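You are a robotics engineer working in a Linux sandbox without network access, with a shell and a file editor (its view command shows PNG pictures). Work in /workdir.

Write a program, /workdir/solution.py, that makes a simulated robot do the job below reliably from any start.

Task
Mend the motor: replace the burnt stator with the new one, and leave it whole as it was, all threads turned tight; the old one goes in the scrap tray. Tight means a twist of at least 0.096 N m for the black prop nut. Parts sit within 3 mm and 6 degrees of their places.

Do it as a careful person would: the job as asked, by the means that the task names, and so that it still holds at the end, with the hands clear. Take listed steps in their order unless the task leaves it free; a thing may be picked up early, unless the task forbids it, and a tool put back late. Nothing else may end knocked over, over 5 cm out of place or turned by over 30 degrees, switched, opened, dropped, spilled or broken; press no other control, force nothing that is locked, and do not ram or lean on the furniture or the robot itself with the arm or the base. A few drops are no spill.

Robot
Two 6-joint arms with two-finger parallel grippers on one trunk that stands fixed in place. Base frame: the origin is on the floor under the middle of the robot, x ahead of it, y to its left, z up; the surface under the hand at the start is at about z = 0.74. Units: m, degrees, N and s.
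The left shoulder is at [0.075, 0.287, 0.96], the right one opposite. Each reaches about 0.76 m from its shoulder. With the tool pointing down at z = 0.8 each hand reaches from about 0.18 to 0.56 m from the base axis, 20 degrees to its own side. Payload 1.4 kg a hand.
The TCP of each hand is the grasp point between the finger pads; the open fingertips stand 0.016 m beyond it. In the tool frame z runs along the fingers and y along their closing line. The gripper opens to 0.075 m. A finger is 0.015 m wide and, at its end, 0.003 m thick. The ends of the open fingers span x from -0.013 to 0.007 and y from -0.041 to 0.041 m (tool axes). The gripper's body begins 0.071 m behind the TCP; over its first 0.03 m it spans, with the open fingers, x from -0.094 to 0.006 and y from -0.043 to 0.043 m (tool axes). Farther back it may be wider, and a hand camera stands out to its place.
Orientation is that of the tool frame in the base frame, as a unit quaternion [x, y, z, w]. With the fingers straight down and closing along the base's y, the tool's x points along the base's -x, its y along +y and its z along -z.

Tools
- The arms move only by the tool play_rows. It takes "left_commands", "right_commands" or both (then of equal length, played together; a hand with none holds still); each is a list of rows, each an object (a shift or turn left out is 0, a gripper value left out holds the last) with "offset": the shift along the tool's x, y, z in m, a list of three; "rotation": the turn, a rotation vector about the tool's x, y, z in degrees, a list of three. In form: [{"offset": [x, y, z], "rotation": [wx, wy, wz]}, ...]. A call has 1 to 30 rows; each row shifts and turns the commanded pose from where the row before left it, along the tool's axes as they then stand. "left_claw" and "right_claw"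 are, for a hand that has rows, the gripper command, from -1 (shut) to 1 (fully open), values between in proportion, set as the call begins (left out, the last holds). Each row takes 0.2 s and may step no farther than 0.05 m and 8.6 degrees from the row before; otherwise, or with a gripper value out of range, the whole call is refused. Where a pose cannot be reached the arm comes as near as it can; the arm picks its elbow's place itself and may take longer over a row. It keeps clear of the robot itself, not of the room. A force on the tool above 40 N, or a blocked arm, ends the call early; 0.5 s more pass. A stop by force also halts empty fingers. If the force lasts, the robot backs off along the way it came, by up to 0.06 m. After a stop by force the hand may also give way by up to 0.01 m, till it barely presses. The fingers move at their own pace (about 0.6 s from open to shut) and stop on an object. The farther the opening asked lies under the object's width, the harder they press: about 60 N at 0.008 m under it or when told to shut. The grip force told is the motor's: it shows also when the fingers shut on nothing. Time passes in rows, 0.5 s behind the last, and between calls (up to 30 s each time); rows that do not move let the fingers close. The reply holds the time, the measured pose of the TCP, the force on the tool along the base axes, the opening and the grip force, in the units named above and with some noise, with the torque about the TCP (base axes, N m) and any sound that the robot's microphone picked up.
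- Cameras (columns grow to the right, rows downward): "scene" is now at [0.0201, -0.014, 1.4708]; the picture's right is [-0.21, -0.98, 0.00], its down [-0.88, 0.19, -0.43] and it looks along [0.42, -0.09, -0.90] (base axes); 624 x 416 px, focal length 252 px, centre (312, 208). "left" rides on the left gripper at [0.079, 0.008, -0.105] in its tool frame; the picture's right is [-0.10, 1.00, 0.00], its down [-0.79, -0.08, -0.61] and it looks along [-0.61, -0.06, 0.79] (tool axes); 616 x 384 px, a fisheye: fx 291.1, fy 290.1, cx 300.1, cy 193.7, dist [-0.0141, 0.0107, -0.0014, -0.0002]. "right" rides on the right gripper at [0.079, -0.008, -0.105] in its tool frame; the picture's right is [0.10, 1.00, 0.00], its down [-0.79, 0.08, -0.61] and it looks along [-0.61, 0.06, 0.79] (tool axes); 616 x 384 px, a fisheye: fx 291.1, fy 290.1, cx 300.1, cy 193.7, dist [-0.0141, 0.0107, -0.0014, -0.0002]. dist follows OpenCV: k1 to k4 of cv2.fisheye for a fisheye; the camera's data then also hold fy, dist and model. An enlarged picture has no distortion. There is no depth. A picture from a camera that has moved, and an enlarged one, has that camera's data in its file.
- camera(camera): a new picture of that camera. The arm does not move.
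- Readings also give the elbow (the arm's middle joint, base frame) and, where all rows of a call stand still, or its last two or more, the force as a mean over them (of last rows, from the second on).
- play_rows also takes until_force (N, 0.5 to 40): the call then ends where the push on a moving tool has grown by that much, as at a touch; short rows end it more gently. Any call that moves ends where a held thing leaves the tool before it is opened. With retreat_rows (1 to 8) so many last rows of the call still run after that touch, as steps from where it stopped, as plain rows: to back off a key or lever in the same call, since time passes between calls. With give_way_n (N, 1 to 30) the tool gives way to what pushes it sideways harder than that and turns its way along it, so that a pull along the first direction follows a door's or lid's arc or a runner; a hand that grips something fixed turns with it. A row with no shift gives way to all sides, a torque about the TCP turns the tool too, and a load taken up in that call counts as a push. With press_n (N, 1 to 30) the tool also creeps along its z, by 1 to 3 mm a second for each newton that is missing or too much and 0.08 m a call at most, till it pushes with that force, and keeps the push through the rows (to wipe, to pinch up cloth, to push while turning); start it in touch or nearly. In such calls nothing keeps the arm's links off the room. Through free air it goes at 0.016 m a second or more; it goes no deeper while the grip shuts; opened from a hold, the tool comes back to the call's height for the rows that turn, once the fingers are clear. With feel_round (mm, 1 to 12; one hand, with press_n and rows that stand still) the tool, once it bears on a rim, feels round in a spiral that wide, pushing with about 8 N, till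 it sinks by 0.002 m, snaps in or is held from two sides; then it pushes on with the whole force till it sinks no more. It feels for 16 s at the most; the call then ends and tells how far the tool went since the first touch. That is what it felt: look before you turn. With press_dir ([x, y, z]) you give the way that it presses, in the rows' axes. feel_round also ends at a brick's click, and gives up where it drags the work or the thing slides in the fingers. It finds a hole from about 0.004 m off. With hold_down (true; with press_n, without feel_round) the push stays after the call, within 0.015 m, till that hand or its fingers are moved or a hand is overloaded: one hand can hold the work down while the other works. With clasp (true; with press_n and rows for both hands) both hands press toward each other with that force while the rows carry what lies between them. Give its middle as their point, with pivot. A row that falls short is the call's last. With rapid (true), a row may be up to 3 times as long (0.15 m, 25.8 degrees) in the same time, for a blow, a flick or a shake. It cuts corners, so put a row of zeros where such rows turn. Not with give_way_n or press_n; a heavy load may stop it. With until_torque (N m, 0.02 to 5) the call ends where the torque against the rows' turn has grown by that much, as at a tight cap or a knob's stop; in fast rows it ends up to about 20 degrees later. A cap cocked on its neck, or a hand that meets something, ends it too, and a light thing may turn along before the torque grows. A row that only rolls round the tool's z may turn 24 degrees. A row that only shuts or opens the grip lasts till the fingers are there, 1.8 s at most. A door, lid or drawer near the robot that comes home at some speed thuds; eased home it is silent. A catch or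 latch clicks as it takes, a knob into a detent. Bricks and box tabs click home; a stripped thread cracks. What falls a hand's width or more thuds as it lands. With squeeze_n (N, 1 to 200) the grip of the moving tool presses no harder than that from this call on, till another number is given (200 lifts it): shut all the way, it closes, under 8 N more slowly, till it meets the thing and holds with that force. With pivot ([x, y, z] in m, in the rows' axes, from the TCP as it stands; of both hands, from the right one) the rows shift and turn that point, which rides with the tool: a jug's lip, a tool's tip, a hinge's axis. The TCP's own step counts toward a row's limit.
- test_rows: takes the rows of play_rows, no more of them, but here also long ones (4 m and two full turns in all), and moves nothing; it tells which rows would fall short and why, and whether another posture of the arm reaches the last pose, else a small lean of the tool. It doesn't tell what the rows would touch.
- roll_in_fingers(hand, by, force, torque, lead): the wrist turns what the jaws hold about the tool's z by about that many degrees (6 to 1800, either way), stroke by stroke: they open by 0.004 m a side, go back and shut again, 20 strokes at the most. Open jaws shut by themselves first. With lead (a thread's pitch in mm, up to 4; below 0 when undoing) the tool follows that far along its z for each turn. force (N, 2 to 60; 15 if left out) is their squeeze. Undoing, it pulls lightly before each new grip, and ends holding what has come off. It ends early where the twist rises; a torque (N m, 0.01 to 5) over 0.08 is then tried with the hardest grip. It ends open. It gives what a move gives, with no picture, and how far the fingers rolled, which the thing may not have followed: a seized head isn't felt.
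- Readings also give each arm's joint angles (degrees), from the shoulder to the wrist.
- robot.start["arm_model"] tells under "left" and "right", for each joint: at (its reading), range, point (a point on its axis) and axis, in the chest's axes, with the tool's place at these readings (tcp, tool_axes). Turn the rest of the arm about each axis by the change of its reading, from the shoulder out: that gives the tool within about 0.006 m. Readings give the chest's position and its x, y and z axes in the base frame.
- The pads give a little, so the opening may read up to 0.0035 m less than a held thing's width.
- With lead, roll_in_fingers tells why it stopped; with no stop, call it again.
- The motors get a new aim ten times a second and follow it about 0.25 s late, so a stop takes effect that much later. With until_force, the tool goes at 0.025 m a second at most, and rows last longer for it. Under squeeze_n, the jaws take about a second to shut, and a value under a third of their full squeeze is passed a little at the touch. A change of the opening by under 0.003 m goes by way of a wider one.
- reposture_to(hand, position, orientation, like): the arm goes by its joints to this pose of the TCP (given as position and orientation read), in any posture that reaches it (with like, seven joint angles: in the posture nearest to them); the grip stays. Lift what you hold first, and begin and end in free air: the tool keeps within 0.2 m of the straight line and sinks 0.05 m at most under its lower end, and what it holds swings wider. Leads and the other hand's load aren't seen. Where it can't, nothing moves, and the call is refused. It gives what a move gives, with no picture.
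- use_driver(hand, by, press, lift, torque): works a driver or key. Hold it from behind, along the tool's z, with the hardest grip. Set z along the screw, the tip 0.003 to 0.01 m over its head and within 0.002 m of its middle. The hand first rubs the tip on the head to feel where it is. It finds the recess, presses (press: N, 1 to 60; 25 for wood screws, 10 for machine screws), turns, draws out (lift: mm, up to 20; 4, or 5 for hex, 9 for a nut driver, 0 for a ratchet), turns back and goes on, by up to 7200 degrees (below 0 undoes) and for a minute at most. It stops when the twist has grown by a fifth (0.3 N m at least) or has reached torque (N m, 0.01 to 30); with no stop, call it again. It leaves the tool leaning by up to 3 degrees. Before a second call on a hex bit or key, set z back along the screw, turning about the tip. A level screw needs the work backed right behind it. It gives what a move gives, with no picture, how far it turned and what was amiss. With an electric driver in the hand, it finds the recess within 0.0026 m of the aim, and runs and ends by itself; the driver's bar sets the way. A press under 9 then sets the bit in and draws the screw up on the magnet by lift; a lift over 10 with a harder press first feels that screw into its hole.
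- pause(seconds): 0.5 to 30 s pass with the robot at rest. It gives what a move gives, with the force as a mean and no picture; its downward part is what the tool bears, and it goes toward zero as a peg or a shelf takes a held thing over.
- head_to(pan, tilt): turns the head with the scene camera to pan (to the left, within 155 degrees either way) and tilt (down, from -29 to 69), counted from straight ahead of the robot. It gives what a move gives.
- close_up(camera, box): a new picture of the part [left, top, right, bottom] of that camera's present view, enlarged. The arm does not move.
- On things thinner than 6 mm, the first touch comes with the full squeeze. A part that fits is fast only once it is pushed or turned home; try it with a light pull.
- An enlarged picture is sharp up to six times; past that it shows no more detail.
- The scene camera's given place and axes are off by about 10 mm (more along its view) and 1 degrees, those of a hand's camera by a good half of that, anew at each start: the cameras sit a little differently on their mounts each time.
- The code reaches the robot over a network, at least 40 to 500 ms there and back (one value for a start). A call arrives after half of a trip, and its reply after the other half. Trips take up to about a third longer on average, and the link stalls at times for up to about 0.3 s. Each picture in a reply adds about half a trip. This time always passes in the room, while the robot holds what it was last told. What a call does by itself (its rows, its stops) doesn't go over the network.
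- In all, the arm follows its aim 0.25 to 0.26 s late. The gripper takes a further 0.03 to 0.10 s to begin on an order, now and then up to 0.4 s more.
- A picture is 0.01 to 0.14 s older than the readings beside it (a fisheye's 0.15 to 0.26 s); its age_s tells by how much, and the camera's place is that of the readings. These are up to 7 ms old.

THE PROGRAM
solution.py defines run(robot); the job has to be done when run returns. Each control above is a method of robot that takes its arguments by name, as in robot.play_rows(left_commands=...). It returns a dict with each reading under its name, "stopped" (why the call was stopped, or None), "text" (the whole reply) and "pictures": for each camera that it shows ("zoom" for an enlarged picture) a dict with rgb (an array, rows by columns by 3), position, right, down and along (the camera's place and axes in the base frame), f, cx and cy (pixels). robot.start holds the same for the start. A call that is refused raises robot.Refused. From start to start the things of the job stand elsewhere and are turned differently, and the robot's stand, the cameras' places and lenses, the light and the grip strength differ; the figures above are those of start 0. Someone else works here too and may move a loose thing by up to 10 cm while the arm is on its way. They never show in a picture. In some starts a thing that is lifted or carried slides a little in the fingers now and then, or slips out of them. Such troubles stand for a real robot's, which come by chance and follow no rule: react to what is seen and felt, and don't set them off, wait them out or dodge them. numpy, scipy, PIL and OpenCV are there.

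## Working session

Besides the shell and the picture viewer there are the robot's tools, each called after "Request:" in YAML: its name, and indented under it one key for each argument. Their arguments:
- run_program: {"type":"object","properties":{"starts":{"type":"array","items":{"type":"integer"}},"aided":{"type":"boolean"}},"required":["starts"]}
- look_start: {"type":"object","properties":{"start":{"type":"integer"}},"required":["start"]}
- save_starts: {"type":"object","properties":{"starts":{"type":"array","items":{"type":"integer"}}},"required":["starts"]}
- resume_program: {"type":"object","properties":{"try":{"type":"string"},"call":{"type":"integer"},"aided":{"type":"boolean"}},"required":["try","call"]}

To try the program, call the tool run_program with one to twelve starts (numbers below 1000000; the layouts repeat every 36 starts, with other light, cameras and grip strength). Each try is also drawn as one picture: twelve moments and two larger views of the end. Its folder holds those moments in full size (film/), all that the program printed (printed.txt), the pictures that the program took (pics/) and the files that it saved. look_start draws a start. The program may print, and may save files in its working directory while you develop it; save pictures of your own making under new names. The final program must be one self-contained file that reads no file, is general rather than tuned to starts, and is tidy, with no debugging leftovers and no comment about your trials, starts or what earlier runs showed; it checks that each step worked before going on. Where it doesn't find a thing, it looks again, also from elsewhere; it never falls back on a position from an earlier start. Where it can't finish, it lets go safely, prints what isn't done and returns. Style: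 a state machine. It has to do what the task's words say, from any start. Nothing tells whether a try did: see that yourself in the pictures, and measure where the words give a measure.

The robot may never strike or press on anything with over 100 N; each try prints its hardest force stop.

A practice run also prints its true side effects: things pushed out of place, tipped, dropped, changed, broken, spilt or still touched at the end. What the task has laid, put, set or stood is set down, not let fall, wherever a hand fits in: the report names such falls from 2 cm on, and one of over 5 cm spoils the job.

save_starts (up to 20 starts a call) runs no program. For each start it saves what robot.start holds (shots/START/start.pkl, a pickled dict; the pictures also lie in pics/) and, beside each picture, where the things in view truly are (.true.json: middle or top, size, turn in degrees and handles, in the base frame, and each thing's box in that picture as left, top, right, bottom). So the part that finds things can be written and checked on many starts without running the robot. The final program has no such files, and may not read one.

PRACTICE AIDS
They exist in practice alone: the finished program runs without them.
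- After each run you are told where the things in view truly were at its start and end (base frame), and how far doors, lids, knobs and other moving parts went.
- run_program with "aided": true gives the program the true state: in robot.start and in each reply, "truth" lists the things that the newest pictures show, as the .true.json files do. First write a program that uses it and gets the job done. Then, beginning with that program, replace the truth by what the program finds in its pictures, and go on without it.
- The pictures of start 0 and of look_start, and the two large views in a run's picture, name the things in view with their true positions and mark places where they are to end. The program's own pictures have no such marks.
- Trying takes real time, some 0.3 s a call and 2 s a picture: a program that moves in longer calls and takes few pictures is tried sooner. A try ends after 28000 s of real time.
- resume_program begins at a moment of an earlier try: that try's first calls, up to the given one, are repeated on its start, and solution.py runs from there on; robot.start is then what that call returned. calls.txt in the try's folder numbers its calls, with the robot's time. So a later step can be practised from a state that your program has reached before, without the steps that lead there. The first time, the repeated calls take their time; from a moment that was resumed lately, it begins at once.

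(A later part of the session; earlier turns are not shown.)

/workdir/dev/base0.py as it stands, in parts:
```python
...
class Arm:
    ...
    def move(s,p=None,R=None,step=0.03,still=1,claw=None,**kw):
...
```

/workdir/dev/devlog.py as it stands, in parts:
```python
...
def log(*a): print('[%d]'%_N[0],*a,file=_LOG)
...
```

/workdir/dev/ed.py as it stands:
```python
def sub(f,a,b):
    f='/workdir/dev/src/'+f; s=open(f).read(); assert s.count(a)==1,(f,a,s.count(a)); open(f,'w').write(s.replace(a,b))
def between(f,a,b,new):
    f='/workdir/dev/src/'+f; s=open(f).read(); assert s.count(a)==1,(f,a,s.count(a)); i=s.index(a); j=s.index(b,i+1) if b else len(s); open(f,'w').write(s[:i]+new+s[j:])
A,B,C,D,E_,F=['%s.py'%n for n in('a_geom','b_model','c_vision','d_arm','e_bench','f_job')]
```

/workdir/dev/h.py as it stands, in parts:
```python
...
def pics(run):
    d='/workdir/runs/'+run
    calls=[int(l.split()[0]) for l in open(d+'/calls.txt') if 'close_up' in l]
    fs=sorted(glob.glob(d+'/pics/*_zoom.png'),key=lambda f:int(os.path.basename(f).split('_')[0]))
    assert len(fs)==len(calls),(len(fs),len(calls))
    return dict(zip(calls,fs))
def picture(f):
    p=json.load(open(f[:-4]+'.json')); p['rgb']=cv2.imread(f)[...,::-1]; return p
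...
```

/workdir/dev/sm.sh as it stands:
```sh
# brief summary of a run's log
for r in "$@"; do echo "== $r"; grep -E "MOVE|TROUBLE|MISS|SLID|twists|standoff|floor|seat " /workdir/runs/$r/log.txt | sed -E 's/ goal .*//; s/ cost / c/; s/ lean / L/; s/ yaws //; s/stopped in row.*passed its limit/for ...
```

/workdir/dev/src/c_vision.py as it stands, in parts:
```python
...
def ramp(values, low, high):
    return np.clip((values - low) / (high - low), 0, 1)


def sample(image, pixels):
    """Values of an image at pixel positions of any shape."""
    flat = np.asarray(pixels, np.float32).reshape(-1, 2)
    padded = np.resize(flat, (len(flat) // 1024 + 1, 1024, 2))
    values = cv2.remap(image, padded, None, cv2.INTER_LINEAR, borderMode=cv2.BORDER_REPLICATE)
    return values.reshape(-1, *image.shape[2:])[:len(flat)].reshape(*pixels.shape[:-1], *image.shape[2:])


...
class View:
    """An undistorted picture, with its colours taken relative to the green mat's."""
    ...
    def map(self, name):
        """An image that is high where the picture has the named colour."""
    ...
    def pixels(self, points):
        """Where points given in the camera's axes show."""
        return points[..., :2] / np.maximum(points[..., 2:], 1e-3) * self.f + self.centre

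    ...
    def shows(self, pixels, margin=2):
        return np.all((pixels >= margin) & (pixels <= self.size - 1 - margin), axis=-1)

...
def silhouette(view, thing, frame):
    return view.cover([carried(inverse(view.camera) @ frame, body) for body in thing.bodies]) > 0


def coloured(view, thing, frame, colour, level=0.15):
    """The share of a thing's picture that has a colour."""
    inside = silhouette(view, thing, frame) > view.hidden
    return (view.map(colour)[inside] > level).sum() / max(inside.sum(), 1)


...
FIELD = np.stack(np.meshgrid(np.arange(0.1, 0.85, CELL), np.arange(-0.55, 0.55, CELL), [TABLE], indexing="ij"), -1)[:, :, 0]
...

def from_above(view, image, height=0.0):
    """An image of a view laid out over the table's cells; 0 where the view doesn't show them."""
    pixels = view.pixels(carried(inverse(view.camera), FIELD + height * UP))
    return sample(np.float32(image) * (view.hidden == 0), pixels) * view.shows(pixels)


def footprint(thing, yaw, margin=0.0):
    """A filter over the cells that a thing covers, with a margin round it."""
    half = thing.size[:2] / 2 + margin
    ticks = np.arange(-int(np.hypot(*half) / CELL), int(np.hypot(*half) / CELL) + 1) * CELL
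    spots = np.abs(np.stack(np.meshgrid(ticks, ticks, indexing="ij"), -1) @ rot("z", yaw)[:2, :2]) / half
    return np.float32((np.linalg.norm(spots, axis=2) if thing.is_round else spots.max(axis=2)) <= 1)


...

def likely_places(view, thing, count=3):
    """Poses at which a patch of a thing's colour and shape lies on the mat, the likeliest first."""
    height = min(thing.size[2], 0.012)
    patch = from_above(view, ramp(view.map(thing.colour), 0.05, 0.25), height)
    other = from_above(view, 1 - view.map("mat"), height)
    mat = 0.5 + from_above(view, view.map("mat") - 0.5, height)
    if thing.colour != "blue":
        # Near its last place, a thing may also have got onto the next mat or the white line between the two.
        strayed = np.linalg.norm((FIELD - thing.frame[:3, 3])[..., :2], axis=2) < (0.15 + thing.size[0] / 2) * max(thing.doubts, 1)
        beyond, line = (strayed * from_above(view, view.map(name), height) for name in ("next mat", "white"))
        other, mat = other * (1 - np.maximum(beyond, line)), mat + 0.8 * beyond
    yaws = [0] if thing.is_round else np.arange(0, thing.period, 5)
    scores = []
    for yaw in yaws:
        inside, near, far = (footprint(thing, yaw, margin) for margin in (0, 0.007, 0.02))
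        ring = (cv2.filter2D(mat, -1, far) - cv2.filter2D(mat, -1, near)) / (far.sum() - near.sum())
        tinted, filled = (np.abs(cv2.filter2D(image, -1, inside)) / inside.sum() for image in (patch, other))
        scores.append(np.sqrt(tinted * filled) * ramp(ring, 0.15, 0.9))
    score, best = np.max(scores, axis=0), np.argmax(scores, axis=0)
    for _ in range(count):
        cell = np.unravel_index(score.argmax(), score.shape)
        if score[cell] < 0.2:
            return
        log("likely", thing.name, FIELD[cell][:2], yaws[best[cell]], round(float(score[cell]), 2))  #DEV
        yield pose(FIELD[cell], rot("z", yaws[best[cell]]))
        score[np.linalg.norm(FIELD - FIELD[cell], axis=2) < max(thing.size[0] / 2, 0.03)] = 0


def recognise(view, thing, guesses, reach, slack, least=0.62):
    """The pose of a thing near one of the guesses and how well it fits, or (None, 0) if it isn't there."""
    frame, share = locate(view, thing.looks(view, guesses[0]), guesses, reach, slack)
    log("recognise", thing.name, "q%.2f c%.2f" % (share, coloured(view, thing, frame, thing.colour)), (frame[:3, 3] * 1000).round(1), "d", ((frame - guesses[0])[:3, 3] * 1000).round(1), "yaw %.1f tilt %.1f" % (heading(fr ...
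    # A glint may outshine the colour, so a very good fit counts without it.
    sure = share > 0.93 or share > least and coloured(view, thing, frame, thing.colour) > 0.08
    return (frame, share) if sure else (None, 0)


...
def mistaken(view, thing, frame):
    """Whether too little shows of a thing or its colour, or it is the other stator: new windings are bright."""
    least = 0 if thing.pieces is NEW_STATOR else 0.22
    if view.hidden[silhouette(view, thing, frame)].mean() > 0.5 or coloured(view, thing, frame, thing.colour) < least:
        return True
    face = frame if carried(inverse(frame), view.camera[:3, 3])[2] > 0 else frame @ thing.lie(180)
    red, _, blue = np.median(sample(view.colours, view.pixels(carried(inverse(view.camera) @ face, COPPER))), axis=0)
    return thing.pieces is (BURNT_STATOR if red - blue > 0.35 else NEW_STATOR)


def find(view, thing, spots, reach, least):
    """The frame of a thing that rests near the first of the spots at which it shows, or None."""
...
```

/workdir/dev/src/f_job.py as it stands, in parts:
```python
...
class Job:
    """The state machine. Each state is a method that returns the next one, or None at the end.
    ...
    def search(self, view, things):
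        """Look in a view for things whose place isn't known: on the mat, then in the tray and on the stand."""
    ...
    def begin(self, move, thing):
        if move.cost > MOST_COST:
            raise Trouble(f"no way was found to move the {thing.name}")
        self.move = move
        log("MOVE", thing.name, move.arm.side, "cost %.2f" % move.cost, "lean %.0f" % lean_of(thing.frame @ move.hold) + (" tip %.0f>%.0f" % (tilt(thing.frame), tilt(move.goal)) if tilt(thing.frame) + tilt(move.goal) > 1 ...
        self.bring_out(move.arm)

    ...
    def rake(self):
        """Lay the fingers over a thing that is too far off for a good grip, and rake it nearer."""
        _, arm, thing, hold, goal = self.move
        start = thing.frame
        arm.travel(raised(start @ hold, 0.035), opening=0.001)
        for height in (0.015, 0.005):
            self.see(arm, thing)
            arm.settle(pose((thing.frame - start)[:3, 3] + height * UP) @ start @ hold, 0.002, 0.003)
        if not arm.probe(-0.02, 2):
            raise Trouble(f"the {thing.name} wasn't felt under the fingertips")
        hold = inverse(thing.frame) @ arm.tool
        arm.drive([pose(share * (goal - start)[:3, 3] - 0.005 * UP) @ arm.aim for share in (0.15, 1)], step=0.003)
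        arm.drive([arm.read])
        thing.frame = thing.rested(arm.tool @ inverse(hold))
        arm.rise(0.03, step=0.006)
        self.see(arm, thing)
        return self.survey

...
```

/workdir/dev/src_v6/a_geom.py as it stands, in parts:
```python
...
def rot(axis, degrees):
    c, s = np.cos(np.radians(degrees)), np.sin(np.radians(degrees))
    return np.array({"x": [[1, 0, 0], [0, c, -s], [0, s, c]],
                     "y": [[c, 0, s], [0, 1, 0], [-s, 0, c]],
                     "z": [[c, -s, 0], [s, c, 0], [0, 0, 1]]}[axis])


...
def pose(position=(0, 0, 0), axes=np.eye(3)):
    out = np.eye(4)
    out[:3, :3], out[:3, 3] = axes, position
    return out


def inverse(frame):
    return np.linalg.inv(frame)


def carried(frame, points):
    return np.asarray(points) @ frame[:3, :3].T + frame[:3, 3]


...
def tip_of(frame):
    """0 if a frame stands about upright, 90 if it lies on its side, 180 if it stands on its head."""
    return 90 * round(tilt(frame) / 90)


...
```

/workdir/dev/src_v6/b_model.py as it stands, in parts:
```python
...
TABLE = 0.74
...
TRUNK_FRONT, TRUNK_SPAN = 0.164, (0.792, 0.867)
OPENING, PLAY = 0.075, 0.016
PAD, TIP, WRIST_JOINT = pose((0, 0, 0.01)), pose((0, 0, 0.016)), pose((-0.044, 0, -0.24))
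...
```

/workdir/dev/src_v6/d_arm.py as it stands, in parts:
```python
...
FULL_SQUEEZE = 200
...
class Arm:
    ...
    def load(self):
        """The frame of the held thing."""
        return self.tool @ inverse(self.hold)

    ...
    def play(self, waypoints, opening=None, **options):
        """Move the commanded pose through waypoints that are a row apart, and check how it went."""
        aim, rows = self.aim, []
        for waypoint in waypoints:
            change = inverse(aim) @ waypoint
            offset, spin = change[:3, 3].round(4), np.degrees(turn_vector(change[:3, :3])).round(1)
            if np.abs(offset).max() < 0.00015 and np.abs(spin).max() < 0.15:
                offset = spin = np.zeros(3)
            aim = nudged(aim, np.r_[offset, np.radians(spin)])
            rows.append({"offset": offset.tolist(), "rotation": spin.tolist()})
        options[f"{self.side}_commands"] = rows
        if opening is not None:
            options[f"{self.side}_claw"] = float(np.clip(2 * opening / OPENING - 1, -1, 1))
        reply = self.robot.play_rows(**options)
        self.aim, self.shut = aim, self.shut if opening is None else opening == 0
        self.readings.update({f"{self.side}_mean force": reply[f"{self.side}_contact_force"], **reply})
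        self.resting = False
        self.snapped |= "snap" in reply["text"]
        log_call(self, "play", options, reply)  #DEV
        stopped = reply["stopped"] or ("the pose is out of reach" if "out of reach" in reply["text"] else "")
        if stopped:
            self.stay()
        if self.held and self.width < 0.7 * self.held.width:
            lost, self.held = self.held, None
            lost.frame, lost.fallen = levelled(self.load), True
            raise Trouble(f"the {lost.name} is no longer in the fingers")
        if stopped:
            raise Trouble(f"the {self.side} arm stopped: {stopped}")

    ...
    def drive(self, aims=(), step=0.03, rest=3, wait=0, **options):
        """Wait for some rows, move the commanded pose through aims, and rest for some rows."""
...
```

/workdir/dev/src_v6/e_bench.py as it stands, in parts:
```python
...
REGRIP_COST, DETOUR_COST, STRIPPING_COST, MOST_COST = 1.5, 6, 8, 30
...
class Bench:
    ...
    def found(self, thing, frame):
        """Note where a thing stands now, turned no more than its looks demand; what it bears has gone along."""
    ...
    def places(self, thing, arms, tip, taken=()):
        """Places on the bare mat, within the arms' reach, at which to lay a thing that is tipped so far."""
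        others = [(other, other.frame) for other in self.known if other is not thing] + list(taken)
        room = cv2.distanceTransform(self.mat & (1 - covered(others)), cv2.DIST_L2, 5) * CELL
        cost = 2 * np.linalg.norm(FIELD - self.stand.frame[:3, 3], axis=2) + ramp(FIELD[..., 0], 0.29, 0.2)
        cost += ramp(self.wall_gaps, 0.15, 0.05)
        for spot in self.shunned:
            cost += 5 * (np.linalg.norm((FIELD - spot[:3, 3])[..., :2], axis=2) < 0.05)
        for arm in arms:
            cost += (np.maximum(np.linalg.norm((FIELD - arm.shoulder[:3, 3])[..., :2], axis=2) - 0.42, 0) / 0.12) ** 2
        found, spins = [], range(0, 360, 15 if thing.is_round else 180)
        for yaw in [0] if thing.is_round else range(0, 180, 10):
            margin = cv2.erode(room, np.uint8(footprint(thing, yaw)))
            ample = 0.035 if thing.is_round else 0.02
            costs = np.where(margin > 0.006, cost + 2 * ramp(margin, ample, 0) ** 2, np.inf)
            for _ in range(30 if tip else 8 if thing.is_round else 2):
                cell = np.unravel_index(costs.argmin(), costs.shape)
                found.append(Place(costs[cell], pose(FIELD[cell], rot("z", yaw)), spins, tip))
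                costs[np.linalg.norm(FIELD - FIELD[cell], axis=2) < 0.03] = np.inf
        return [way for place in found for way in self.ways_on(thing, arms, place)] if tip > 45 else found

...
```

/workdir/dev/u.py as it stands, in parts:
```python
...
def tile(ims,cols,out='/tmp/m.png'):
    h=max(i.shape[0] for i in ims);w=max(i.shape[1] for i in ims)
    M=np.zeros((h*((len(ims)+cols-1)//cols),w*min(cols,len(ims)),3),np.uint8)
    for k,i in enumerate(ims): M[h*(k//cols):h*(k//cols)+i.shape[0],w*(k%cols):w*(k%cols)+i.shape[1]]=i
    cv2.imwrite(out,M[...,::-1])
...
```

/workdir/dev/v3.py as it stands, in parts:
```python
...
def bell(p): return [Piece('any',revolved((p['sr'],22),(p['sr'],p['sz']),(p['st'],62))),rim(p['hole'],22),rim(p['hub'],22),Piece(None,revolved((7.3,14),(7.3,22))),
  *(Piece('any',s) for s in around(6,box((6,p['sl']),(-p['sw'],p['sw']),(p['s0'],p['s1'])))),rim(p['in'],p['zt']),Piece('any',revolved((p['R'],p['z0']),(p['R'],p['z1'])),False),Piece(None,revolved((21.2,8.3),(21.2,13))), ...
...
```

Request:
run_program:
  starts: [41,43,47,49,52]
  aided: true

```text
start 41: the program ran to its end; ended at 1243 s after 651 calls; force stops 0; side effects: none; picture: runs/060_start41/film.png
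truly, at the start (base frame, m): motor test stand middle [0.342, -0.168, 0.798], turned -132.0 degrees; stator middle [0.401, -0.006, 0.748], turned 19.0 degrees; motor bell middle [0.342, -0.168, 0.805], turned -132.0 degrees; long propeller middle [0.342, -0.168, 0.821], turned -42.0 degrees; orange collar middle [0.342, -0.168, 0.83], turned -132.0 degrees; black prop nut middle [0.342, -0.168, 0.841], turned -132.0 degrees; red spinner middle [0.342, -0.168, 0.858], turned -132.0 degrees; burnt stator middle [0.342, -0.168, 0.794], turned -132.0 degrees; scrap top [0.47, -0.09, 0.744], turned -145.0 degrees; motor leaflet middle [0.579, -0.313, 0.873], turned -140.0 degrees; red motor arm middle [0.304, -0.505, 0.76], turned -45.0 degrees; scrap tray middle [0.47, -0.09, 0.752], turned -145.0 degrees; silver motor arm middle [0.26, -0.549, 0.76], turned -45.0 degrees; silver motor arm middle [0.217, -0.593, 0.76], turned -45.0 degrees
truly, at the end (base frame, m): motor test stand middle [0.342, -0.168, 0.798], turned -132.0 degrees; stator middle [0.343, -0.168, 0.794], turned 78.0 degrees; motor bell middle [0.343, -0.169, 0.805], turned -132.0 degrees; long propeller middle [0.343, -0.168, 0.821], turned -42.0 degrees; orange collar middle [0.343, -0.169, 0.83], turned -132.0 degrees; black prop nut middle [0.342, -0.168, 0.841], turned -18.0 degrees; red spinner middle [0.342, -0.168, 0.858], turned -139.0 degrees; burnt stator middle [0.469, -0.092, 0.752], turned -115.0 degrees; scrap top [0.47, -0.09, 0.744], turned -145.0 degrees; red motor arm middle [0.304, -0.505, 0.76], turned -45.0 degrees; silver motor arm middle [0.26, -0.549, 0.76], turned -45.0 degrees; silver motor arm middle [0.217, -0.593, 0.76], turned -45.0 degrees; red motor arm middle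 [0.173, -0.637, 0.76], turned -45.0 degrees; blue flight controller middle [0.403, -0.612, 0.744], turned -135.0 degrees; green canopy middle [0.354, -0.676, 0.75], turned -135.0 degrees; motor leaflet middle [0.579, -0.313, 0.873], turned -140.0 degrees
lay_down: the spinner is no longer in the fingers
lay_down: the bell is no longer in the fingers
pick_up: the right arm stopped: the pose is out of reach
pick_up: the bell doesn't show where it was
The motor is mended, and the burnt stator lies in the scrap tray.

start 43: the program ran to its end; ended at 1649 s after 1007 calls; force stops 0; side effects: none; picture: runs/060_start43/film.png
truly, at the start (base frame, m): motor test stand middle [0.435, -0.15, 0.798], turned -142.0 degrees; stator middle [0.303, -0.102, 0.748], turned 53.0 degrees; motor bell middle [0.435, -0.15, 0.805], turned -142.0 degrees; long propeller middle [0.435, -0.15, 0.821], turned -52.0 degrees; orange collar middle [0.435, -0.15, 0.83], turned -142.0 degrees; black prop nut middle [0.435, -0.15, 0.841], turned -142.0 degrees; red spinner middle [0.435, -0.15, 0.858], turned -142.0 degrees; burnt stator middle [0.435, -0.15, 0.794], turned -142.0 degrees; scrap top [0.347, -0.013, 0.744], turned 139.0 degrees; scrap tray middle [0.347, -0.013, 0.752], turned 139.0 degrees; red motor arm middle [0.304, -0.434, 0.76], turned -45.0 degrees; silver motor arm middle [0.261, -0.478, 0.76], turned -45.0 degrees; motor leaflet middle [0.627, -0.279, 0.873], turned -122.0 degrees; silver motor arm middle [0.217, -0.522, 0.76], turned -45.0 degrees; blue flight controller middle [0.403, -0.542, 0.744], turned -135.0 degrees; red motor arm middle [0.173, -0.566, 0.76], turned -45.0 degrees
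truly, at the end (base frame, m): motor test stand middle [0.436, -0.149, 0.798], turned -142.0 degrees; stator middle [0.436, -0.149, 0.794], turned 97.0 degrees; motor bell middle [0.436, -0.149, 0.805], turned -141.0 degrees; long propeller middle [0.436, -0.148, 0.821], turned -53.0 degrees; orange collar middle [0.436, -0.149, 0.83], turned 32.0 degrees; black prop nut middle [0.436, -0.149, 0.841], turned 111.0 degrees; red spinner middle [0.436, -0.149, 0.858], turned -144.0 degrees; burnt stator middle [0.346, -0.016, 0.752], turned -131.0 degrees; scrap top [0.347, -0.013, 0.744], turned 139.0 degrees; red motor arm middle [0.304, -0.434, 0.76], turned -45.0 degrees; silver motor arm middle [0.261, -0.478, 0.76], turned -45.0 degrees; silver motor arm middle [0.217, -0.522, 0.76], turned -45.0 degrees; red motor arm middle [0.173, -0.566, 0.76], turned -45.0 degrees; blue flight controller middle [0.403, -0.542, 0.744], turned -135.0 degrees; green canopy middle [0.354, -0.605, 0.75], turned -135.0 degrees; scrap tray middle [0.347, -0.013, 0.752], turned 139.0 degrees
lay_down: the prop nut is no longer in the fingers
lay_down: the collar is no longer in the fingers
pick_up: the prop nut doesn't lie the way it seemed to
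put_on: the propeller doesn't sit as it should
The motor is mended, and the burnt stator lies in the scrap tray.

start 47: the program ran to its end; ended at 694 s after 350 calls; force stops 0; side effects: none; picture: runs/060_start47/film.png
truly, at the start (base frame, m): motor test stand middle [0.473, -0.195, 0.798], turned -126.0 degrees; stator middle [0.304, -0.213, 0.748], turned 7.0 degrees; motor bell middle [0.473, -0.195, 0.805], turned -126.0 degrees; long propeller middle [0.473, -0.195, 0.821], turned -36.0 degrees; orange collar middle [0.473, -0.195, 0.83], turned -126.0 degrees; black prop nut middle [0.473, -0.195, 0.841], turned -126.0 degrees; red spinner middle [0.473, -0.195, 0.858], turned -126.0 degrees; burnt stator middle [0.473, -0.195, 0.794], turned -126.0 degrees; scrap top [0.406, -0.061, 0.744], turned -27.0 degrees; motor leaflet middle [0.573, -0.354, 0.873], turned -137.0 degrees; scrap tray middle [0.406, -0.061, 0.752], turned -27.0 degrees; red motor arm middle [0.34, -0.54, 0.76], turned -45.0 degrees; silver motor arm middle [0.296, -0.584, 0.76], turned -45.0 degrees; silver motor arm middle [0.252, -0.628, 0.76], turned -45.0 degrees
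truly, at the end (base frame, m): motor test stand middle [0.473, -0.195, 0.798], turned -126.0 degrees; stator middle [0.473, -0.196, 0.794], turned 54.0 degrees; motor bell middle [0.365, -0.272, 0.751], turned -164.0 degrees; long propeller middle [0.294, -0.305, 0.745], turned -149.0 degrees; orange collar middle [0.257, -0.157, 0.744], turned -118.0 degrees; black prop nut middle [0.31, -0.138, 0.746], turned -90.0 degrees; red spinner middle [0.373, -0.151, 0.75], turned -76.0 degrees; burnt stator middle [0.404, -0.065, 0.752], turned -87.0 degrees; scrap top [0.406, -0.061, 0.744], turned -27.0 degrees; red motor arm middle [0.34, -0.54, 0.76], turned -45.0 degrees; silver motor arm middle [0.296, -0.584, 0.76], turned -45.0 degrees; silver motor arm middle [0.252, -0.628, 0.76], turned -45.0 degrees; red motor arm middle [0.208, -0.672, 0.76], turned -45.0 degrees; motor leaflet middle [0.573, -0.354, 0.873], turned -137.0 degrees; blue flight controller middle [0.438, -0.648, 0.744], turned -135.0 degrees; green canopy middle [0.389, -0.711, 0.75], turned -135.0 degrees
lay_down: the spinner is no longer in the fingers
lay_down: the bell is no longer in the fingers
choose: no way was found to move the bell
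choose: no way was found to move the bell
choose: no way was found to move the bell
choose: no way was found to move the bell
choose: no way was found to move the bell
choose: no way was found to move the bell
choose: no way was found to move the bell
choose: no way was found to move the bell
choose: no way was found to move the bell
choose: no way was found to move the bell
choose: no way was found to move the bell
choose: no way was found to move the bell
choose: no way was found to move the bell
choose: no way was found to move the bell
choose: no way was found to move the bell
choose: no way was found to move the bell
choose: no way was found to move the bell
choose: no way was found to move the bell
choose: no way was found to move the bell
choose: no way was found to move the bell
choose: no way was found to move the bell
choose: no way was found to move the bell
choose: no way was found to move the bell
Not done: the bell is not on the motor.
Not done: the propeller is not on the motor.
Not done: the collar is not on the motor.
Not done: the prop nut is not on the motor.
Not done: the spinner is not on the motor.
The job was given up before its last check was passed.

start 49: the program ran to its end; ended at 1411 s after 746 calls; force stops 0; side effects: none; picture: runs/060_start49/film.png
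truly, at the start (base frame, m): motor test stand middle [0.399, -0.198, 0.798], turned -95.0 degrees; stator middle [0.345, 0.002, 0.748], turned -134.0 degrees; motor bell middle [0.399, -0.198, 0.805], turned -95.0 degrees; long propeller middle [0.399, -0.198, 0.821], turned -5.0 degrees; orange collar middle [0.399, -0.198, 0.83], turned -95.0 degrees; black prop nut middle [0.399, -0.198, 0.841], turned -95.0 degrees; red spinner middle [0.399, -0.198, 0.858], turned -95.0 degrees; burnt stator middle [0.399, -0.198, 0.794], turned -95.0 degrees; scrap top [0.479, -0.022, 0.744], turned 94.0 degrees; red motor arm middle [0.34, -0.47, 0.76], turned -45.0 degrees; silver motor arm middle [0.296, -0.514, 0.76], turned -45.0 degrees; silver motor arm middle [0.252, -0.557, 0.76], turned -45.0 degrees; scrap tray middle [0.479, -0.022, 0.752], turned 94.0 degrees; blue flight controller middle [0.439, -0.577, 0.744], turned -135.0 degrees; red motor arm middle [0.208, -0.601, 0.76], turned -45.0 degrees
truly, at the end (base frame, m): motor test stand middle [0.399, -0.198, 0.798], turned -95.0 degrees; stator middle [0.399, -0.198, 0.794], turned 145.0 degrees; motor bell middle [0.399, -0.198, 0.805], turned -96.0 degrees; long propeller middle [0.399, -0.198, 0.821], turned -5.0 degrees; orange collar middle [0.399, -0.198, 0.83], turned -100.0 degrees; black prop nut middle [0.399, -0.198, 0.841], turned 137.0 degrees; red spinner middle [0.399, -0.198, 0.858], turned -92.0 degrees; burnt stator middle [0.476, -0.022, 0.752], turned -116.0 degrees; scrap top [0.479, -0.022, 0.744], turned 94.0 degrees; silver motor arm middle [0.296, -0.514, 0.76], turned -45.0 degrees; red motor arm middle [0.34, -0.47, 0.76], turned -45.0 degrees; silver motor arm middle [0.252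, -0.557, 0.76], turned -45.0 degrees; red motor arm middle [0.208, -0.601, 0.76], turned -45.0 degrees; blue flight controller middle [0.439, -0.577, 0.744], turned -135.0 degrees; green canopy middle [0.389, -0.641, 0.75], turned -135.0 degrees; green power board middle [0.329, -0.701, 0.748], turned -135.0 degrees
lay_down: the spinner is no longer in the fingers
lay_down: the prop nut is no longer in the fingers
lay_down: the bell is no longer in the fingers
pick_up: the bell doesn't show where it was
pick_up: the prop nut doesn't lie the way it seemed to
The motor is mended, and the burnt stator lies in the scrap tray.

start 52: the program ran to its end; ended at 1549 s after 786 calls; force stops 0; side effects: none; picture: runs/060_start52/film.png
truly, at the start (base frame, m): motor test stand middle [0.41, -0.144, 0.798], turned -151.0 degrees; stator middle [0.282, -0.113, 0.748], turned 45.0 degrees; motor bell middle [0.41, -0.144, 0.805], turned -151.0 degrees; long propeller middle [0.41, -0.144, 0.821], turned -61.0 degrees; orange collar middle [0.41, -0.144, 0.83], turned -151.0 degrees; black prop nut middle [0.41, -0.144, 0.841], turned -151.0 degrees; red spinner middle [0.41, -0.144, 0.858], turned -151.0 degrees; burnt stator middle [0.41, -0.144, 0.794], turned -151.0 degrees; scrap top [0.483, 0.019, 0.744], turned -135.0 degrees; scrap tray middle [0.483, 0.019, 0.752], turned -135.0 degrees; motor leaflet middle [0.603, -0.366, 0.873], turned -129.0 degrees; red motor arm middle [0.269, -0.54, 0.76], turned -45.0 degrees; silver motor arm middle [0.225, -0.584, 0.76], turned -45.0 degrees
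truly, at the end (base frame, m): motor test stand middle [0.418, -0.141, 0.798], turned -151.0 degrees; stator middle [0.418, -0.141, 0.794], turned -61.0 degrees; motor bell middle [0.418, -0.141, 0.805], turned -151.0 degrees; long propeller middle [0.419, -0.141, 0.821], turned -61.0 degrees; orange collar middle [0.418, -0.141, 0.83], turned 34.0 degrees; black prop nut middle [0.418, -0.141, 0.841], turned 172.0 degrees; red spinner middle [0.418, -0.141, 0.858], turned -150.0 degrees; burnt stator middle [0.482, 0.016, 0.752], turned -105.0 degrees; scrap top [0.483, 0.019, 0.744], turned -135.0 degrees; red motor arm middle [0.269, -0.54, 0.76], turned -45.0 degrees; silver motor arm middle [0.225, -0.584, 0.76], turned -45.0 degrees; silver motor arm middle [0.181, -0.628, 0.76], turned -45.0 degrees; blue flight controller middle [0.368, -0.648, 0.744], turned -135.0 degrees; red motor arm middle [0.137, -0.672, 0.76], turned -45.0 degrees; green canopy middle [0.318, -0.711, 0.75], turned -135.0 degrees; motor leaflet middle [0.603, -0.366, 0.873], turned -129.0 degrees
lay_down: the prop nut is no longer in the fingers
lay_down: the collar is no longer in the fingers
pick_up: the bell is no longer in the fingers
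put_on: the new stator is no longer in the fingers
pick_up: the prop nut doesn't lie the way it seemed to
The motor is mended, and the burnt stator lies in the scrap tray.
```

```bash
cd /workdir/runs && for r in 060_start52 058_start69 060_start43 058_start105; do echo == $r; awk '/STATE/{s=$3" "$4" "$5} /TRUTH motor test/{print $1,$6,$7,$10,$11,$12,$13,"|",s}' $r/log.txt | head -14; done; sh ../dev/sm.sh 060_start47 | cut -c1-150 | sed -n '8,16p'; grep "TRUTH motor bell" 060_start47/log.txt | tail -1
```

```text
== 060_start52
[0] [0.41, -0.144] yaw -151.0 tilt 0 | 
[223] [0.417, -0.141] yaw -151.0 tilt 1 | pick_up bell cpu
[224] [0.418, -0.141] yaw -151.0 tilt 0 | recover bell cpu
== 058_start69
[0] [0.445, -0.113] yaw -110.0 tilt 0 | 
[53] [0.446, -0.114] yaw -109.0 tilt 0 | loosen prop nut
[117] [0.447, -0.115] yaw -108.0 tilt 0 | loosen prop nut
== 060_start43
[0] [0.435, -0.15] yaw -142.0 tilt 0 | 
[120] [0.436, -0.15] yaw -142.0 tilt 0 | loosen prop nut
[127] [0.436, -0.149] yaw -142.0 tilt 0 | loosen prop nut
[128] [0.435, -0.149] yaw -142.0 tilt 0 | loosen prop nut
[137] [0.436, -0.149] yaw -142.0 tilt 0 | loosen prop nut
== 058_start105
[0] [0.445, -0.113] yaw -110.0 tilt 0 | 
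[63] [0.446, -0.114] yaw -109.0 tilt 0 | loosen prop nut
[184] MOVE propeller right c0.89 L5[54, -60]; floor -1.4;
[216] MOVE bell right c0.84 L5[9, -30];
[234] TROUBLE the bell is no longer in the fingers;
[237] MOVE burnt stator right c0.35 L5[24, 64]; floor -0.5;
[268] MOVE new stator right c0.07 L5[13, 54]; floor -0.4; seat -0.2; standoff -0.2 yaw -0.5;
[328] TROUBLE no way was found to move the bell;
[329] TROUBLE no way was found to move the bell;
[330] TROUBLE no way was found to move the bell;
[331] TROUBLE no way was found to move the bell;
[233]       TRUTH motor bell [0.365, -0.272] [0.74, 0.762] yaw -164.0 tilt 0
```

```bash
cd /workdir/runs && sed -n '/MOVE bell/,/TROUBLE/p' 060_start52/log.txt | head -34 | cut -c1-230; grep -E "^\[(236|237)\] recognise bell" 060_start47/log.txt | sort -k4 -r | head -4 | cut -c1-120; grep -E "^\[(236|237)\] recognise bell" 060_start47/log.txt | head -1;  grep -E "^\[(328)\] recognise bell" 060_start47/log.txt | sort -k4 -r | head -3 | cut -c1-120
```

```text
[208] MOVE bell right cost 0.63 lean -0 yaws [28, -60] goal [ 0.29   -0.3625  0.74  ] -60
[208] STATE pick_up bell cpu 19
 .209 r 20 {'right_claw': 0.512} t 428.4 p [ 412.1 -137.9  847.3] lag [-1.5  1.7  2.3] [ 0.1  0.2 -0.7] F [-0.21, -0.37, 0.72] Tz -0.01 w 56.9 0.2 
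[210] sight q0.92 moved [ 0.4 -1.   0. ] turn 0.2 twist 2.0
[210] recognise bell q0.88 c1.00 [ 413.7 -139.6  793.7] d [ 0.1  0.1 -0.3] yaw 28.3 tilt 0.1
 .211 r 5  t 431.1 p [ 412.6 -138.4  830. ] lag [-1.   1.3  2.3] [ 0.2  0.1 -0.3] F [-0.22, 0.05, 0.95] Tz 0.0 w 56.9 0.1 
 .212 r 5  t 432.8 p [ 412.4 -138.5  806. ] lag [-1.2  1.2  2.2] [ 0.1  0.2 -0.3] F [-0.22, -0.06, 0.46] Tz -0.03 w 56.9 0.0 
[213] sight q0.91 moved [ 0.2 -0.8  0.2] turn 0.1 twist 2.0
[213] recognise bell q0.90 c1.00 [ 413.8 -139.6  793.5] d [ 0.1  0.  -0.3] yaw 28.3 tilt 0.1
 .214 r 3  t 435.1 p [ 413.3 -139.6  802. ] lag [-1.6  1.2  1.7] [ 0.1  0.2 -0.3] F [-0.55, -0.23, 0.58] Tz -0.03 w 56.9 0.2 
[215]       TRUTH motor bell [0.41, -0.144] [0.794, 0.816] yaw -151.0 tilt 1
 .215 r 2 {'squeeze_n': 200, 'right_claw': -1.0} t 436.9 p [ 414.2 -140.5  801.7] lag [-0.7  0.3  1.4] [ 0.1  0.  -0.5] F [-0.81, -0.16, 1.52] Tz -0.03 w 40.9 56.5 
 .216 r 3  t 438.3 p [ 414.1 -140.3  802. ] lag [-0.7  0.5 -0.3] [ 0.1  0.  -0.5] F [-0.42, 0.05, 0.51] Tz 0.01 w 40.9 56.3 
 .217 r 3  t 439.8 p [ 414.1 -140.   802.2] lag [-0.7  0.8 -1.3] [ 0.1  0.  -0.3] F [0.15, 0.14, -0.11] Tz 0.01 w 40.9 55.5 
[218]       TRUTH motor bell [0.411, -0.144] [0.794, 0.817] yaw -151.0 tilt 1
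 .218 r 3  t 441.2 p [ 414.2 -140.2  803.1] lag [-0.5  0.6 -1.6] [ 0.1  0.  -0.3] F [-0.94, -0.85, -0.61] Tz -0.02 w 40.9 55.9 
 .219 r 3  t 442.6 p [ 414.3 -140.4  803.5] lag [-0.4  0.3 -2.4] [ 0.1  0.  -0.5] F [0.11, 0.01, -0.69] Tz -0.02 w 40.9 55.8 
 .220 r 3  t 443.9 p [ 414.2 -140.6  803.9] lag [-0.5  0.1 -3.2] [ 0.1  0.  -0.5] F [0.4, 0.24, -1.09] Tz -0.03 w 40.9 55.7 
[221]       TRUTH motor bell [0.41, -0.144] [0.795, 0.818] yaw -151.0 tilt 1
 .221 r 3  t 445.3 p [ 413.7 -140.2  804.6] lag [-0.9  0.5 -3.7] [ 0.   0.2 -0.3] F [-0.09, 0.24, -1.38] Tz -0.01 w 40.9 55.6 
[222]       TRUTH motor bell [0.411, -0.144] [0.798, 0.82] yaw -151.0 tilt 1
 .222 r 3  t 446.7 p [ 414.4 -140.7  807.1] lag [-0.2  0.  -2.4] [ 0.1  0.  -0.5] F [1.14, 0.38, -1.01] Tz -0.03 w 40.9 56.2 
[223]       TRUTH motor test stand [0.417, -0.141] [0.751, 0.869] yaw -151.0 tilt 1
[223]       TRUTH motor bell [0.417, -0.141] [0.805, 0.828] yaw -151.0 tilt 1
[223]       TRUTH burnt stator [0.418, -0.141] [0.798, 0.814] yaw -151.0 tilt 1
 .223 r 15 {'squeeze_n': 200, 'right_claw': -1.0} t 450.5 p [ 421.4 -136.3  864.8] lag [  6.7   4.3 -13.7] [ 0.5 -1.  -0.1] F [-0.08, 0.05, -19.28] Tz -0.02 w 5.3 55.9 
[223] TROUBLE the bell is no longer in the fingers
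[228] MOVE bell right cost 0.61 lean -0 yaws [0, -30] goal [ 0.29   -0.3625  0.74  ] 0
[228] STATE pick_up bell cpu 23
 .229 r 20 {'right_claw': 0.512} t 467.2 p [ 412.2 -138.6  846.1] lag [-1.4  1.   2.1] [0.3 0.2 0.6] F [-0.13, 0.07, 0.6] Tz 0.01 w 56.7 0.2 
[230] sight q0.93 moved [ 0.7 -0.6  0.5] turn 0.2 twist 1.6
[230] recognise bell q0.88 c1.00 [ 413.5 -139.6  793.3] d [-0.1  0.1  0.4] yaw 29.7 tilt 0.0
 .231 r 5  t 469.8 p [ 412.5 -138.6  829.8] lag [-1.   0.9  2.5] [0.3 0.4 0.8] F [-0.27, 0.01, 0.86] Tz 0.02 w 56.7 0.1 
 .232 r 5  t 471.6 p [ 413.  -139.   805.2] lag [-0.6  0.5  1.9] [0.3 0.2 0.7] F [0.0, -0.23, 0.9] Tz 0.02 w 56.7 0.0 
[237] recognise bell q0.80 c0.90 [ 850.6 -136.4  755. ] d [-4.7 -6.7 -6. ] yaw 16.7 tilt 91.5
[237] recognise bell q0.78 c0.95 [ 836.6 -141.3  761.3] d [ 0.1 -3.8  0.3] yaw -74.1 tilt 89.9
[237] recognise bell q0.62 c0.83 [ 849.  -153.8  761.1] d [ 1.5 -5.3  0.1] yaw 14.0 tilt 90.5
[237] recognise bell q0.62 c0.80 [ 839.3 -158.7  764.2] d [ -0.4 -13.4   3.2] yaw -36.2 tilt 88.1
[237] recognise bell q0.47 c0.34 [ 831.2 -143.   729.8] d [-16.3  -5.5 -10.2] yaw 15.8 tilt 0.1
[328] recognise bell q0.76 c0.93 [ 829.4 -140.4  766.7] d [4.3 2.9 5.7] yaw 103.0 tilt 89.1
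[328] recognise bell q0.65 c0.89 [ 839.4 -127.2  756.6] d [-4.5  8.3 -4.4] yaw -40.4 tilt 91.1
[328] recognise bell q0.63 c0.84 [ 843.7 -148.5  762.4] d [3.3 4.9 1.4] yaw -89.0 tilt 90.3
```

```bash
cd /workdir/dev && grep -E "^\[(237)\] (likely|mat)" ../runs/060_start47/log.txt; cat > w1.py <<'EOF'
from h import *
run='060_start47'
P=pics(run); ims=[]
v=View(picture(P[237])); im=np.ascontiguousarray(v.picture['rgb'])
cv2.circle(im,tuple(v.pixels(carried(inverse(v.camera),(.85,-.136,.755))).astype(int)),25,(255,0,255),2)
tile([cv2.resize(im,(800,800*im.shape[0]//im.shape[1]),interpolation=cv2.INTER_AREA)],1)
EOF
./py w1.py; sed -n '/^ \.5[0-4] /p;/^\[5[0-4]\]/p' ../runs/058_start69/log.txt | cut -c1-200
```

```text
[237] mat shares {'motor': 0.05, 'scrap': 0.0, 'spinn': 0.0, 'new s': 0.28, 'colla': 0.0, 'prope': 0.26, 'bell': 0.95, 'prop ': 0.45}
[237] likely bell [ 0.8475 -0.1375] 0 0.56
[50] sight q0.97 moved [-1.   0.7  0.2] turn 0.7 twist 1.3
[50] recognise prop nut q0.93 c1.00 [ 427.7 -112.4  835.6] d [-0.1  0.   0.2] yaw 68.7 tilt 0.0
 .51 r 3  t 77.0 p [ 427.4 -111.5  844.1] lag [-1.9 -0.  -2. ] [-0.   0.7  0.8] F [0.03, 0.26, -0.77] Tz -0.02 w 38.9 0.1 
 .52 r 2 {'squeeze_n': 200, 'right_claw': -1.0} t 78.2 p [ 427.5 -111.3  844.4] lag [-1.8  0.2 -1.7] [-0.   0.7  0.6] F [-1.42, -0.27, -0.1] Tz 0.0 w 22.6 59.0 
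[53]       TRUTH motor test stand [0.446, -0.114] [0.74, 0.856] yaw -109.0 tilt 0
[53]       TRUTH motor bell [0.446, -0.114] [0.794, 0.816] yaw -109.0 tilt 0
[53]       TRUTH long propeller [0.446, -0.114] [0.816, 0.826] yaw -19.0 tilt 0
[53]       TRUTH orange collar [0.446, -0.114] [0.826, 0.835] yaw -109.0 tilt 0
[53]       TRUTH black prop nut [0.446, -0.114] [0.836, 0.848] yaw 9.0 tilt 0
[53]       TRUTH burnt stator [0.446, -0.114] [0.786, 0.802] yaw -109.0 tilt 0
 .53 r 19  t 82.5 p [ 427.9 -113.4  844.6] lag [ 0.4 -2.3  0. ] [-0.6 -0.1 -1.1] F [0.72, 0.5, 1.31] Tz -0.07 w 22.6 59.8 
 .54 r 11 {'rapid': True, 'right_claw': 0.032} t 85.5 p [ 427.2 -112.2  845. ] lag [-2.1 -0.6 -1.3] [-0.4  0.4  0.6] F [2.18, 0.56, -0.34] Tz 0.02 w 38.6 0.0 
```

View /tmp/m.png

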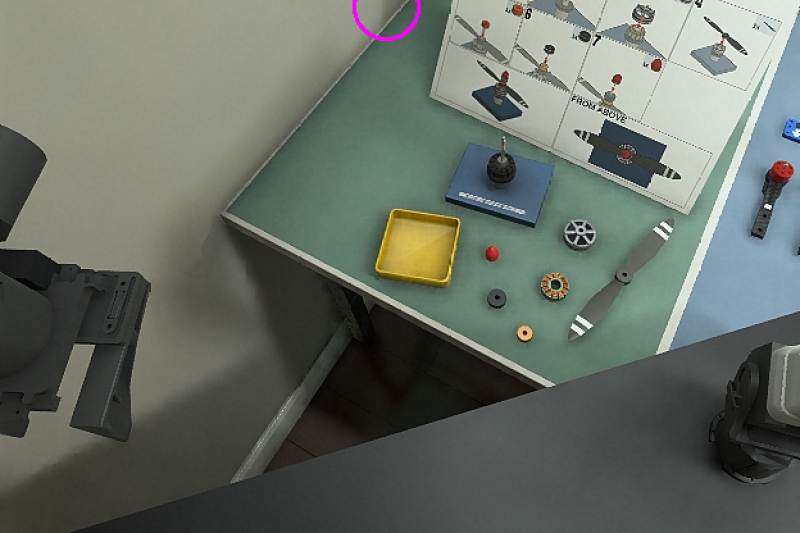

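```bash
cd /workdir/dev && grep -n "recognise_near\|next mat" src/* | cut -c1-120 && grep -n "opening=0\|\.shut\b\|FULL_SQUEEZE" src/* | cut -c1-170
```

```text
src/c_vision.py:64:                "next mat": lambda: ramp(np.hypot(r - 1.04 * g, b - 1.27 * g) / (g + 0.05), 0.16, 0.0
src/c_vision.py:292:        # Near its last place, a thing may also have got onto the next mat or the white line between
src/c_vision.py:294:        beyond, line = (strayed * from_above(view, view.map(name), height) for name in ("next mat", 
src/c_vision.py:335:def recognise_near(view, thing):
src/f_job.py:134:            frame = recognise_felt(view, thing) if felt else recognise_near(view, thing)
src/d_arm.py:12:FULL_SQUEEZE = 200
src/d_arm.py:58:        self.calibrated = self.resting = self.shut = self.snapped = False
src/d_arm.py:168:        self.aim, self.shut = aim, self.shut if opening is None else opening == 0
src/d_arm.py:265:    def shut_on(self, thing, squeeze=FULL_SQUEEZE):
src/d_arm.py:266:        self.drive(rest=2, opening=0, squeeze_n=squeeze)
src/f_job.py:232:            arm.drive([aim], rest=2, wait=2 * arm.shut, opening=nut.width + PLAY, rapid=True)
src/f_job.py:278:        arm.rise(max(TABLE + SHAFT_TOP + 0.012 - arm.load[2, 3], 0), step=0.006, opening=0, squeeze_n=FULL_SQUEEZE)
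src/f_job.py:309:                arm.travel(self.lookout(arm, swing, lean), opening=0)
src/f_job.py:362:        arm.travel(raised(start @ hold, 0.035), opening=0.001)
src/f_job.py:466:        for _ in self.strokes(1, FULL_SQUEEZE):
src/f_job.py:509:            if arm.shut:
src/f_job.py:541:                if arm.shut:
```

```bash
cd /workdir/dev && cat > e_tmp.py <<'EOF'
from ed import *
sub(B,"OPENING, PLAY = 0.075, 0.016","""# The fingers open by PLAY more than a part is wide. Told to shut by BITE under its width, they squeeze
# fully, and yet can't catch the shaft if the part slips out of them.
OPENING, PLAY, BITE = 0.075, 0.016, 0.009""")
sub(D,"""        self.aim, self.shut = aim, self.shut if opening is None else opening == 0
""","""        self.aim, self.shut = aim, self.shut if opening is None else opening == 0 or "squeeze_n" in options
""")
sub(D,"if self.held and self.width < 0.7 * self.held.width:","if self.held and self.width < self.held.width - 0.75 * BITE:")
sub(D,"self.drive(rest=2, opening=0, squeeze_n=squeeze)","self.drive(rest=2, opening=thing.width - BITE if squeeze == FULL_SQUEEZE else 0, squeeze_n=squeeze)")
sub(F,", step=0.006, opening=0, squeeze_n=FULL_SQUEEZE)",", step=0.006)")
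between(C,"def likely_places(","def recognise(",'''def likely_places(view, thing, count=4):
    """Poses at which a patch of a thing's colour and shape lies on the mat, the likeliest first."""
    height = min(thing.size[2], 0.012)
    patch = from_above(view, ramp(view.map(thing.colour), 0.05, 0.25), height)
    other = from_above(view, 1 - view.map("mat"), height)
    mat = 0.5 + from_above(view, view.map("mat") - 0.5, height)
    close = away_from(thing.frame) < (0.15 + thing.size[0] / 2) * max(thing.doubts, 1)
    # Close to its last place, a thing may also have got onto the next mat or the white line between the two.
    if thing.colour != "blue":
        beyond, line = (close * from_above(view, view.map(name), height) for name in ("next mat", "white"))
        other, mat = other * (1 - np.maximum(beyond, line)), mat + 0.8 * beyond
    yaws = [0] if thing.is_round else np.arange(0, thing.period, 5)
    scores = []
    for yaw in yaws:
        inside, near, far = (footprint(thing, yaw, margin) for margin in (0, 0.007, 0.02))
        ring = (cv2.filter2D(mat, -1, far) - cv2.filter2D(mat, -1, near)) / (far.sum() - near.sum())
        tinted, filled = (np.abs(cv2.filter2D(image, -1, inside)) / inside.sum() for image in (patch, other))
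        scores.append(np.sqrt(tinted * filled) * ramp(ring, 0.15, 0.9) * (1 + 0.5 * close))
    score, best = np.max(scores, axis=0), np.argmax(scores, axis=0)
    for _ in range(count):
        cell = np.unravel_index(score.argmax(), score.shape)
        if score[cell] < 0.2:
            return
        log("likely", thing.name, FIELD[cell][:2], yaws[best[cell]], round(float(score[cell]), 2))  #DEV
        spot = pose(FIELD[cell], rot("z", yaws[best[cell]]))
        yield spot
        score[away_from(spot) < max(thing.size[0] / 2, 0.03)] = 0


''')
sub(C,'''def from_above(''','''def away_from(frame):
    """How far each of the table's cells is from a frame, seen from above."""
    return np.linalg.norm(FIELD[..., :2] - frame[:2, 3], axis=2)


def from_above(''')
sub(E_,"cost = 2 * np.linalg.norm(FIELD - self.stand.frame[:3, 3], axis=2) + ramp(FIELD[..., 0], 0.29, 0.2)\n        cost += ramp(self.wall_gaps, 0.15, 0.05)","cost = 2 * away_from(self.stand.frame) + ramp(FIELD[..., 0], 0.29, 0.2) + ramp(self.wall_gaps, 0.15, 0.05)")
sub(E_,"5 * (np.linalg.norm((FIELD - spot[:3, 3])[..., :2], axis=2) < 0.05)","5 * (away_from(spot) < 0.05)")
sub(E_,"np.linalg.norm((FIELD - arm.shoulder[:3, 3])[..., :2], axis=2)","away_from(arm.shoulder)")
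sub(E_,"costs[np.linalg.norm(FIELD - FIELD[cell], axis=2) < 0.03] = np.inf","costs[away_from(found[-1].frame) < 0.03] = np.inf")
sub(C,'''    if view.hidden[silhouette(view, thing, frame)].mean() > 0.5 or coloured(view, thing, frame, thing.colour) < least:
        return True
''','''    pixels = view.pixels(carried(inverse(view.camera) @ frame, thing.points))
    shown = np.mean(view.shows(pixels) & (sample(view.hidden, pixels) == 0))
    if shown < (0.8 if tip_of(frame) else 0.5) or coloured(view, thing, frame, thing.colour) < least:
        return True
''')
sub(F,'''        if move.cost > MOST_COST:
''','''        if move.cost > MOST_COST:
            if thing not in self.bench.stack:
                thing.known, thing.doubts = False, thing.doubts + 1
''')
EOF
./py e_tmp.py && sh mk.sh && grep -n "def recognise(" src/c_vision.py && cat > w3.py <<'EOF'
from h import *
S.log=lambda *a:print(*a) if a[0]=='likely' or float(a[2][1:5])>.77 else 0
S.show=S.dev_case=lambda *a:0
class R: Refused=KeyError
r=R(); r.start=pickle.load(open('/workdir/shots/11/start.pkl','rb')); job=Job(r); b=job.bench
P=pics('060_start47'); v=View(picture(P[237])); b.stack=[b.burnt]
for t in b.mended: t.known=False
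b.bell.fallen=True; b.bell.frame=pose((.3,-.35,.8))
job.search(v,job.missing); print([(t.name,t.known) for t in b.things])
print(find(v,b.bell,[pose((.8475,-.1375,TABLE))],.012,.78))
EOF
./py w3.py
```

```text
319:def recognise(view, thing, guesses, reach, slack, least=0.62):
likely motor stand [ 0.4625 -0.2075] 55 0.92
recognise motor stand q1.00 c0.89 [ 466.4 -209.8  735.1] d [ 3.9 -2.3 -4.9] yaw 53.6 tilt 0.7
likely scrap tray [ 0.4    -0.0725] 65 1.0
recognise scrap tray q1.00 c0.98 [397.9 -73.1 737.7] d [-2.1 -0.6 -2.3] yaw 63.7 tilt 0.5
likely spinner [ 0.36   -0.1625] 0 1.0
recognise spinner q1.00 c0.82 [ 363.6 -163.4  740.3] d [ 3.6 -0.9  0.3] yaw 0.0 tilt 0.1
likely new stator [ 0.2975 -0.225 ] 0 0.55
recognise new stator q0.97 c0.27 [ 296.5 -224.9  738.2] d [-1.   0.1 -1.8] yaw 10.7 tilt 0.1
likely collar [ 0.2475 -0.165 ] 0 0.71
recognise collar q1.00 c0.37 [ 249.2 -167.1  740.6] d [ 1.7 -2.1  0.6] yaw -0.0 tilt 0.1
likely propeller [ 0.2525 -0.08  ] 45 0.65
likely propeller [ 0.2825 -0.3125] 120 0.59
recognise propeller q0.94 c0.81 [ 284.7 -315.6  741.8] d [ 2.2 -3.1  1.8] yaw 120.2 tilt 0.1
likely bell [ 0.3525 -0.2825] 0 0.74
recognise bell q0.99 c0.64 [ 355.7 -282.8  740.8] d [ 3.2 -0.3  0.8] yaw 14.9 tilt 0.0
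recognise bell q0.91 c0.65 [ 342.2 -279.2  759.7] d [ 0.7  3.3 -1.3] yaw 8.0 tilt 87.4
recognise bell q0.91 c0.65 [ 341.8 -281.8  760.2] d [-0.5  4.9 -0.8] yaw -155.3 tilt 91.0
recognise bell q0.93 c0.67 [ 349.8 -289.2  758.8] d [ 1.5  3.4 -2.2] yaw -9.9 tilt 90.3
recognise bell q0.86 c0.68 [ 352.5 -283.6  758.2] d [-0.   9.9 -2.8] yaw 19.7 tilt 89.7
recognise bell q0.87 c0.68 [ 355.7 -284.2  756.5] d [-1.   8.5 -4.5] yaw -145.6 tilt 91.1
recognise bell q0.83 c0.65 [ 355.1 -282.9  754.6] d [-5.2  7.4 -6.4] yaw 41.8 tilt 92.2
recognise bell q0.84 c0.58 [ 357.9 -276.5  754.7] d [-4.8 10.2 -6.3] yaw 98.9 tilt 88.9
recognise bell q0.80 c0.64 [ 359.1 -281.1  760.9] d [-4.4  1.4 -0.1] yaw -1.4 tilt 91.3
recognise bell q0.85 c0.70 [ 352.2 -274.   759.4] d [-4.5 -1.7 -1.6] yaw -23.6 tilt 88.1
recognise bell q0.88 c0.69 [ 351.3 -269.8  759.8] d [-1.2  1.7 -1.2] yaw -178.3 tilt 90.3
recognise bell q0.95 c0.69 [ 343.5 -272.5  759.6] d [-4.8 -0.2 -1.4] yaw -127.7 tilt 86.3
recognise bell q0.95 c0.69 [ 344.7 -272.6  758.3] d [-0.   2.2 -2.7] yaw -124.6 tilt 84.2
recognise bell q0.99 c0.66 [ 344.9 -277.2  761.1] d [2.5 1.1 0.1] yaw 59.0 tilt 87.2
recognise bell q0.90 c0.63 [ 352.  -279.8  761.1] d [-0.5  2.7 -0.9] yaw -150.0 tilt 179.9
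likely prop nut [ 0.3    -0.1475] 0 0.48
recognise prop nut q1.00 c0.24 [ 302.1 -149.4  739.8] d [ 2.1 -1.9 -0.2] yaw -0.0 tilt 0.1
[('motor stand', True), ('scrap tray', True), ('spinner', True), ('new stator', True), ('collar', True), ('propeller', True), ('bell', True), ('burnt stator', True), ('prop nut', True)]
recognise bell q0.78 c0.95 [ 836.6 -141.3  761.3] d [ 0.1 -3.8  0.3] yaw -74.1 tilt 89.9
recognise bell q0.80 c0.90 [ 850.6 -136.4  755. ] d [-4.7 -6.7 -6. ] yaw 16.7 tilt 91.5
None
```

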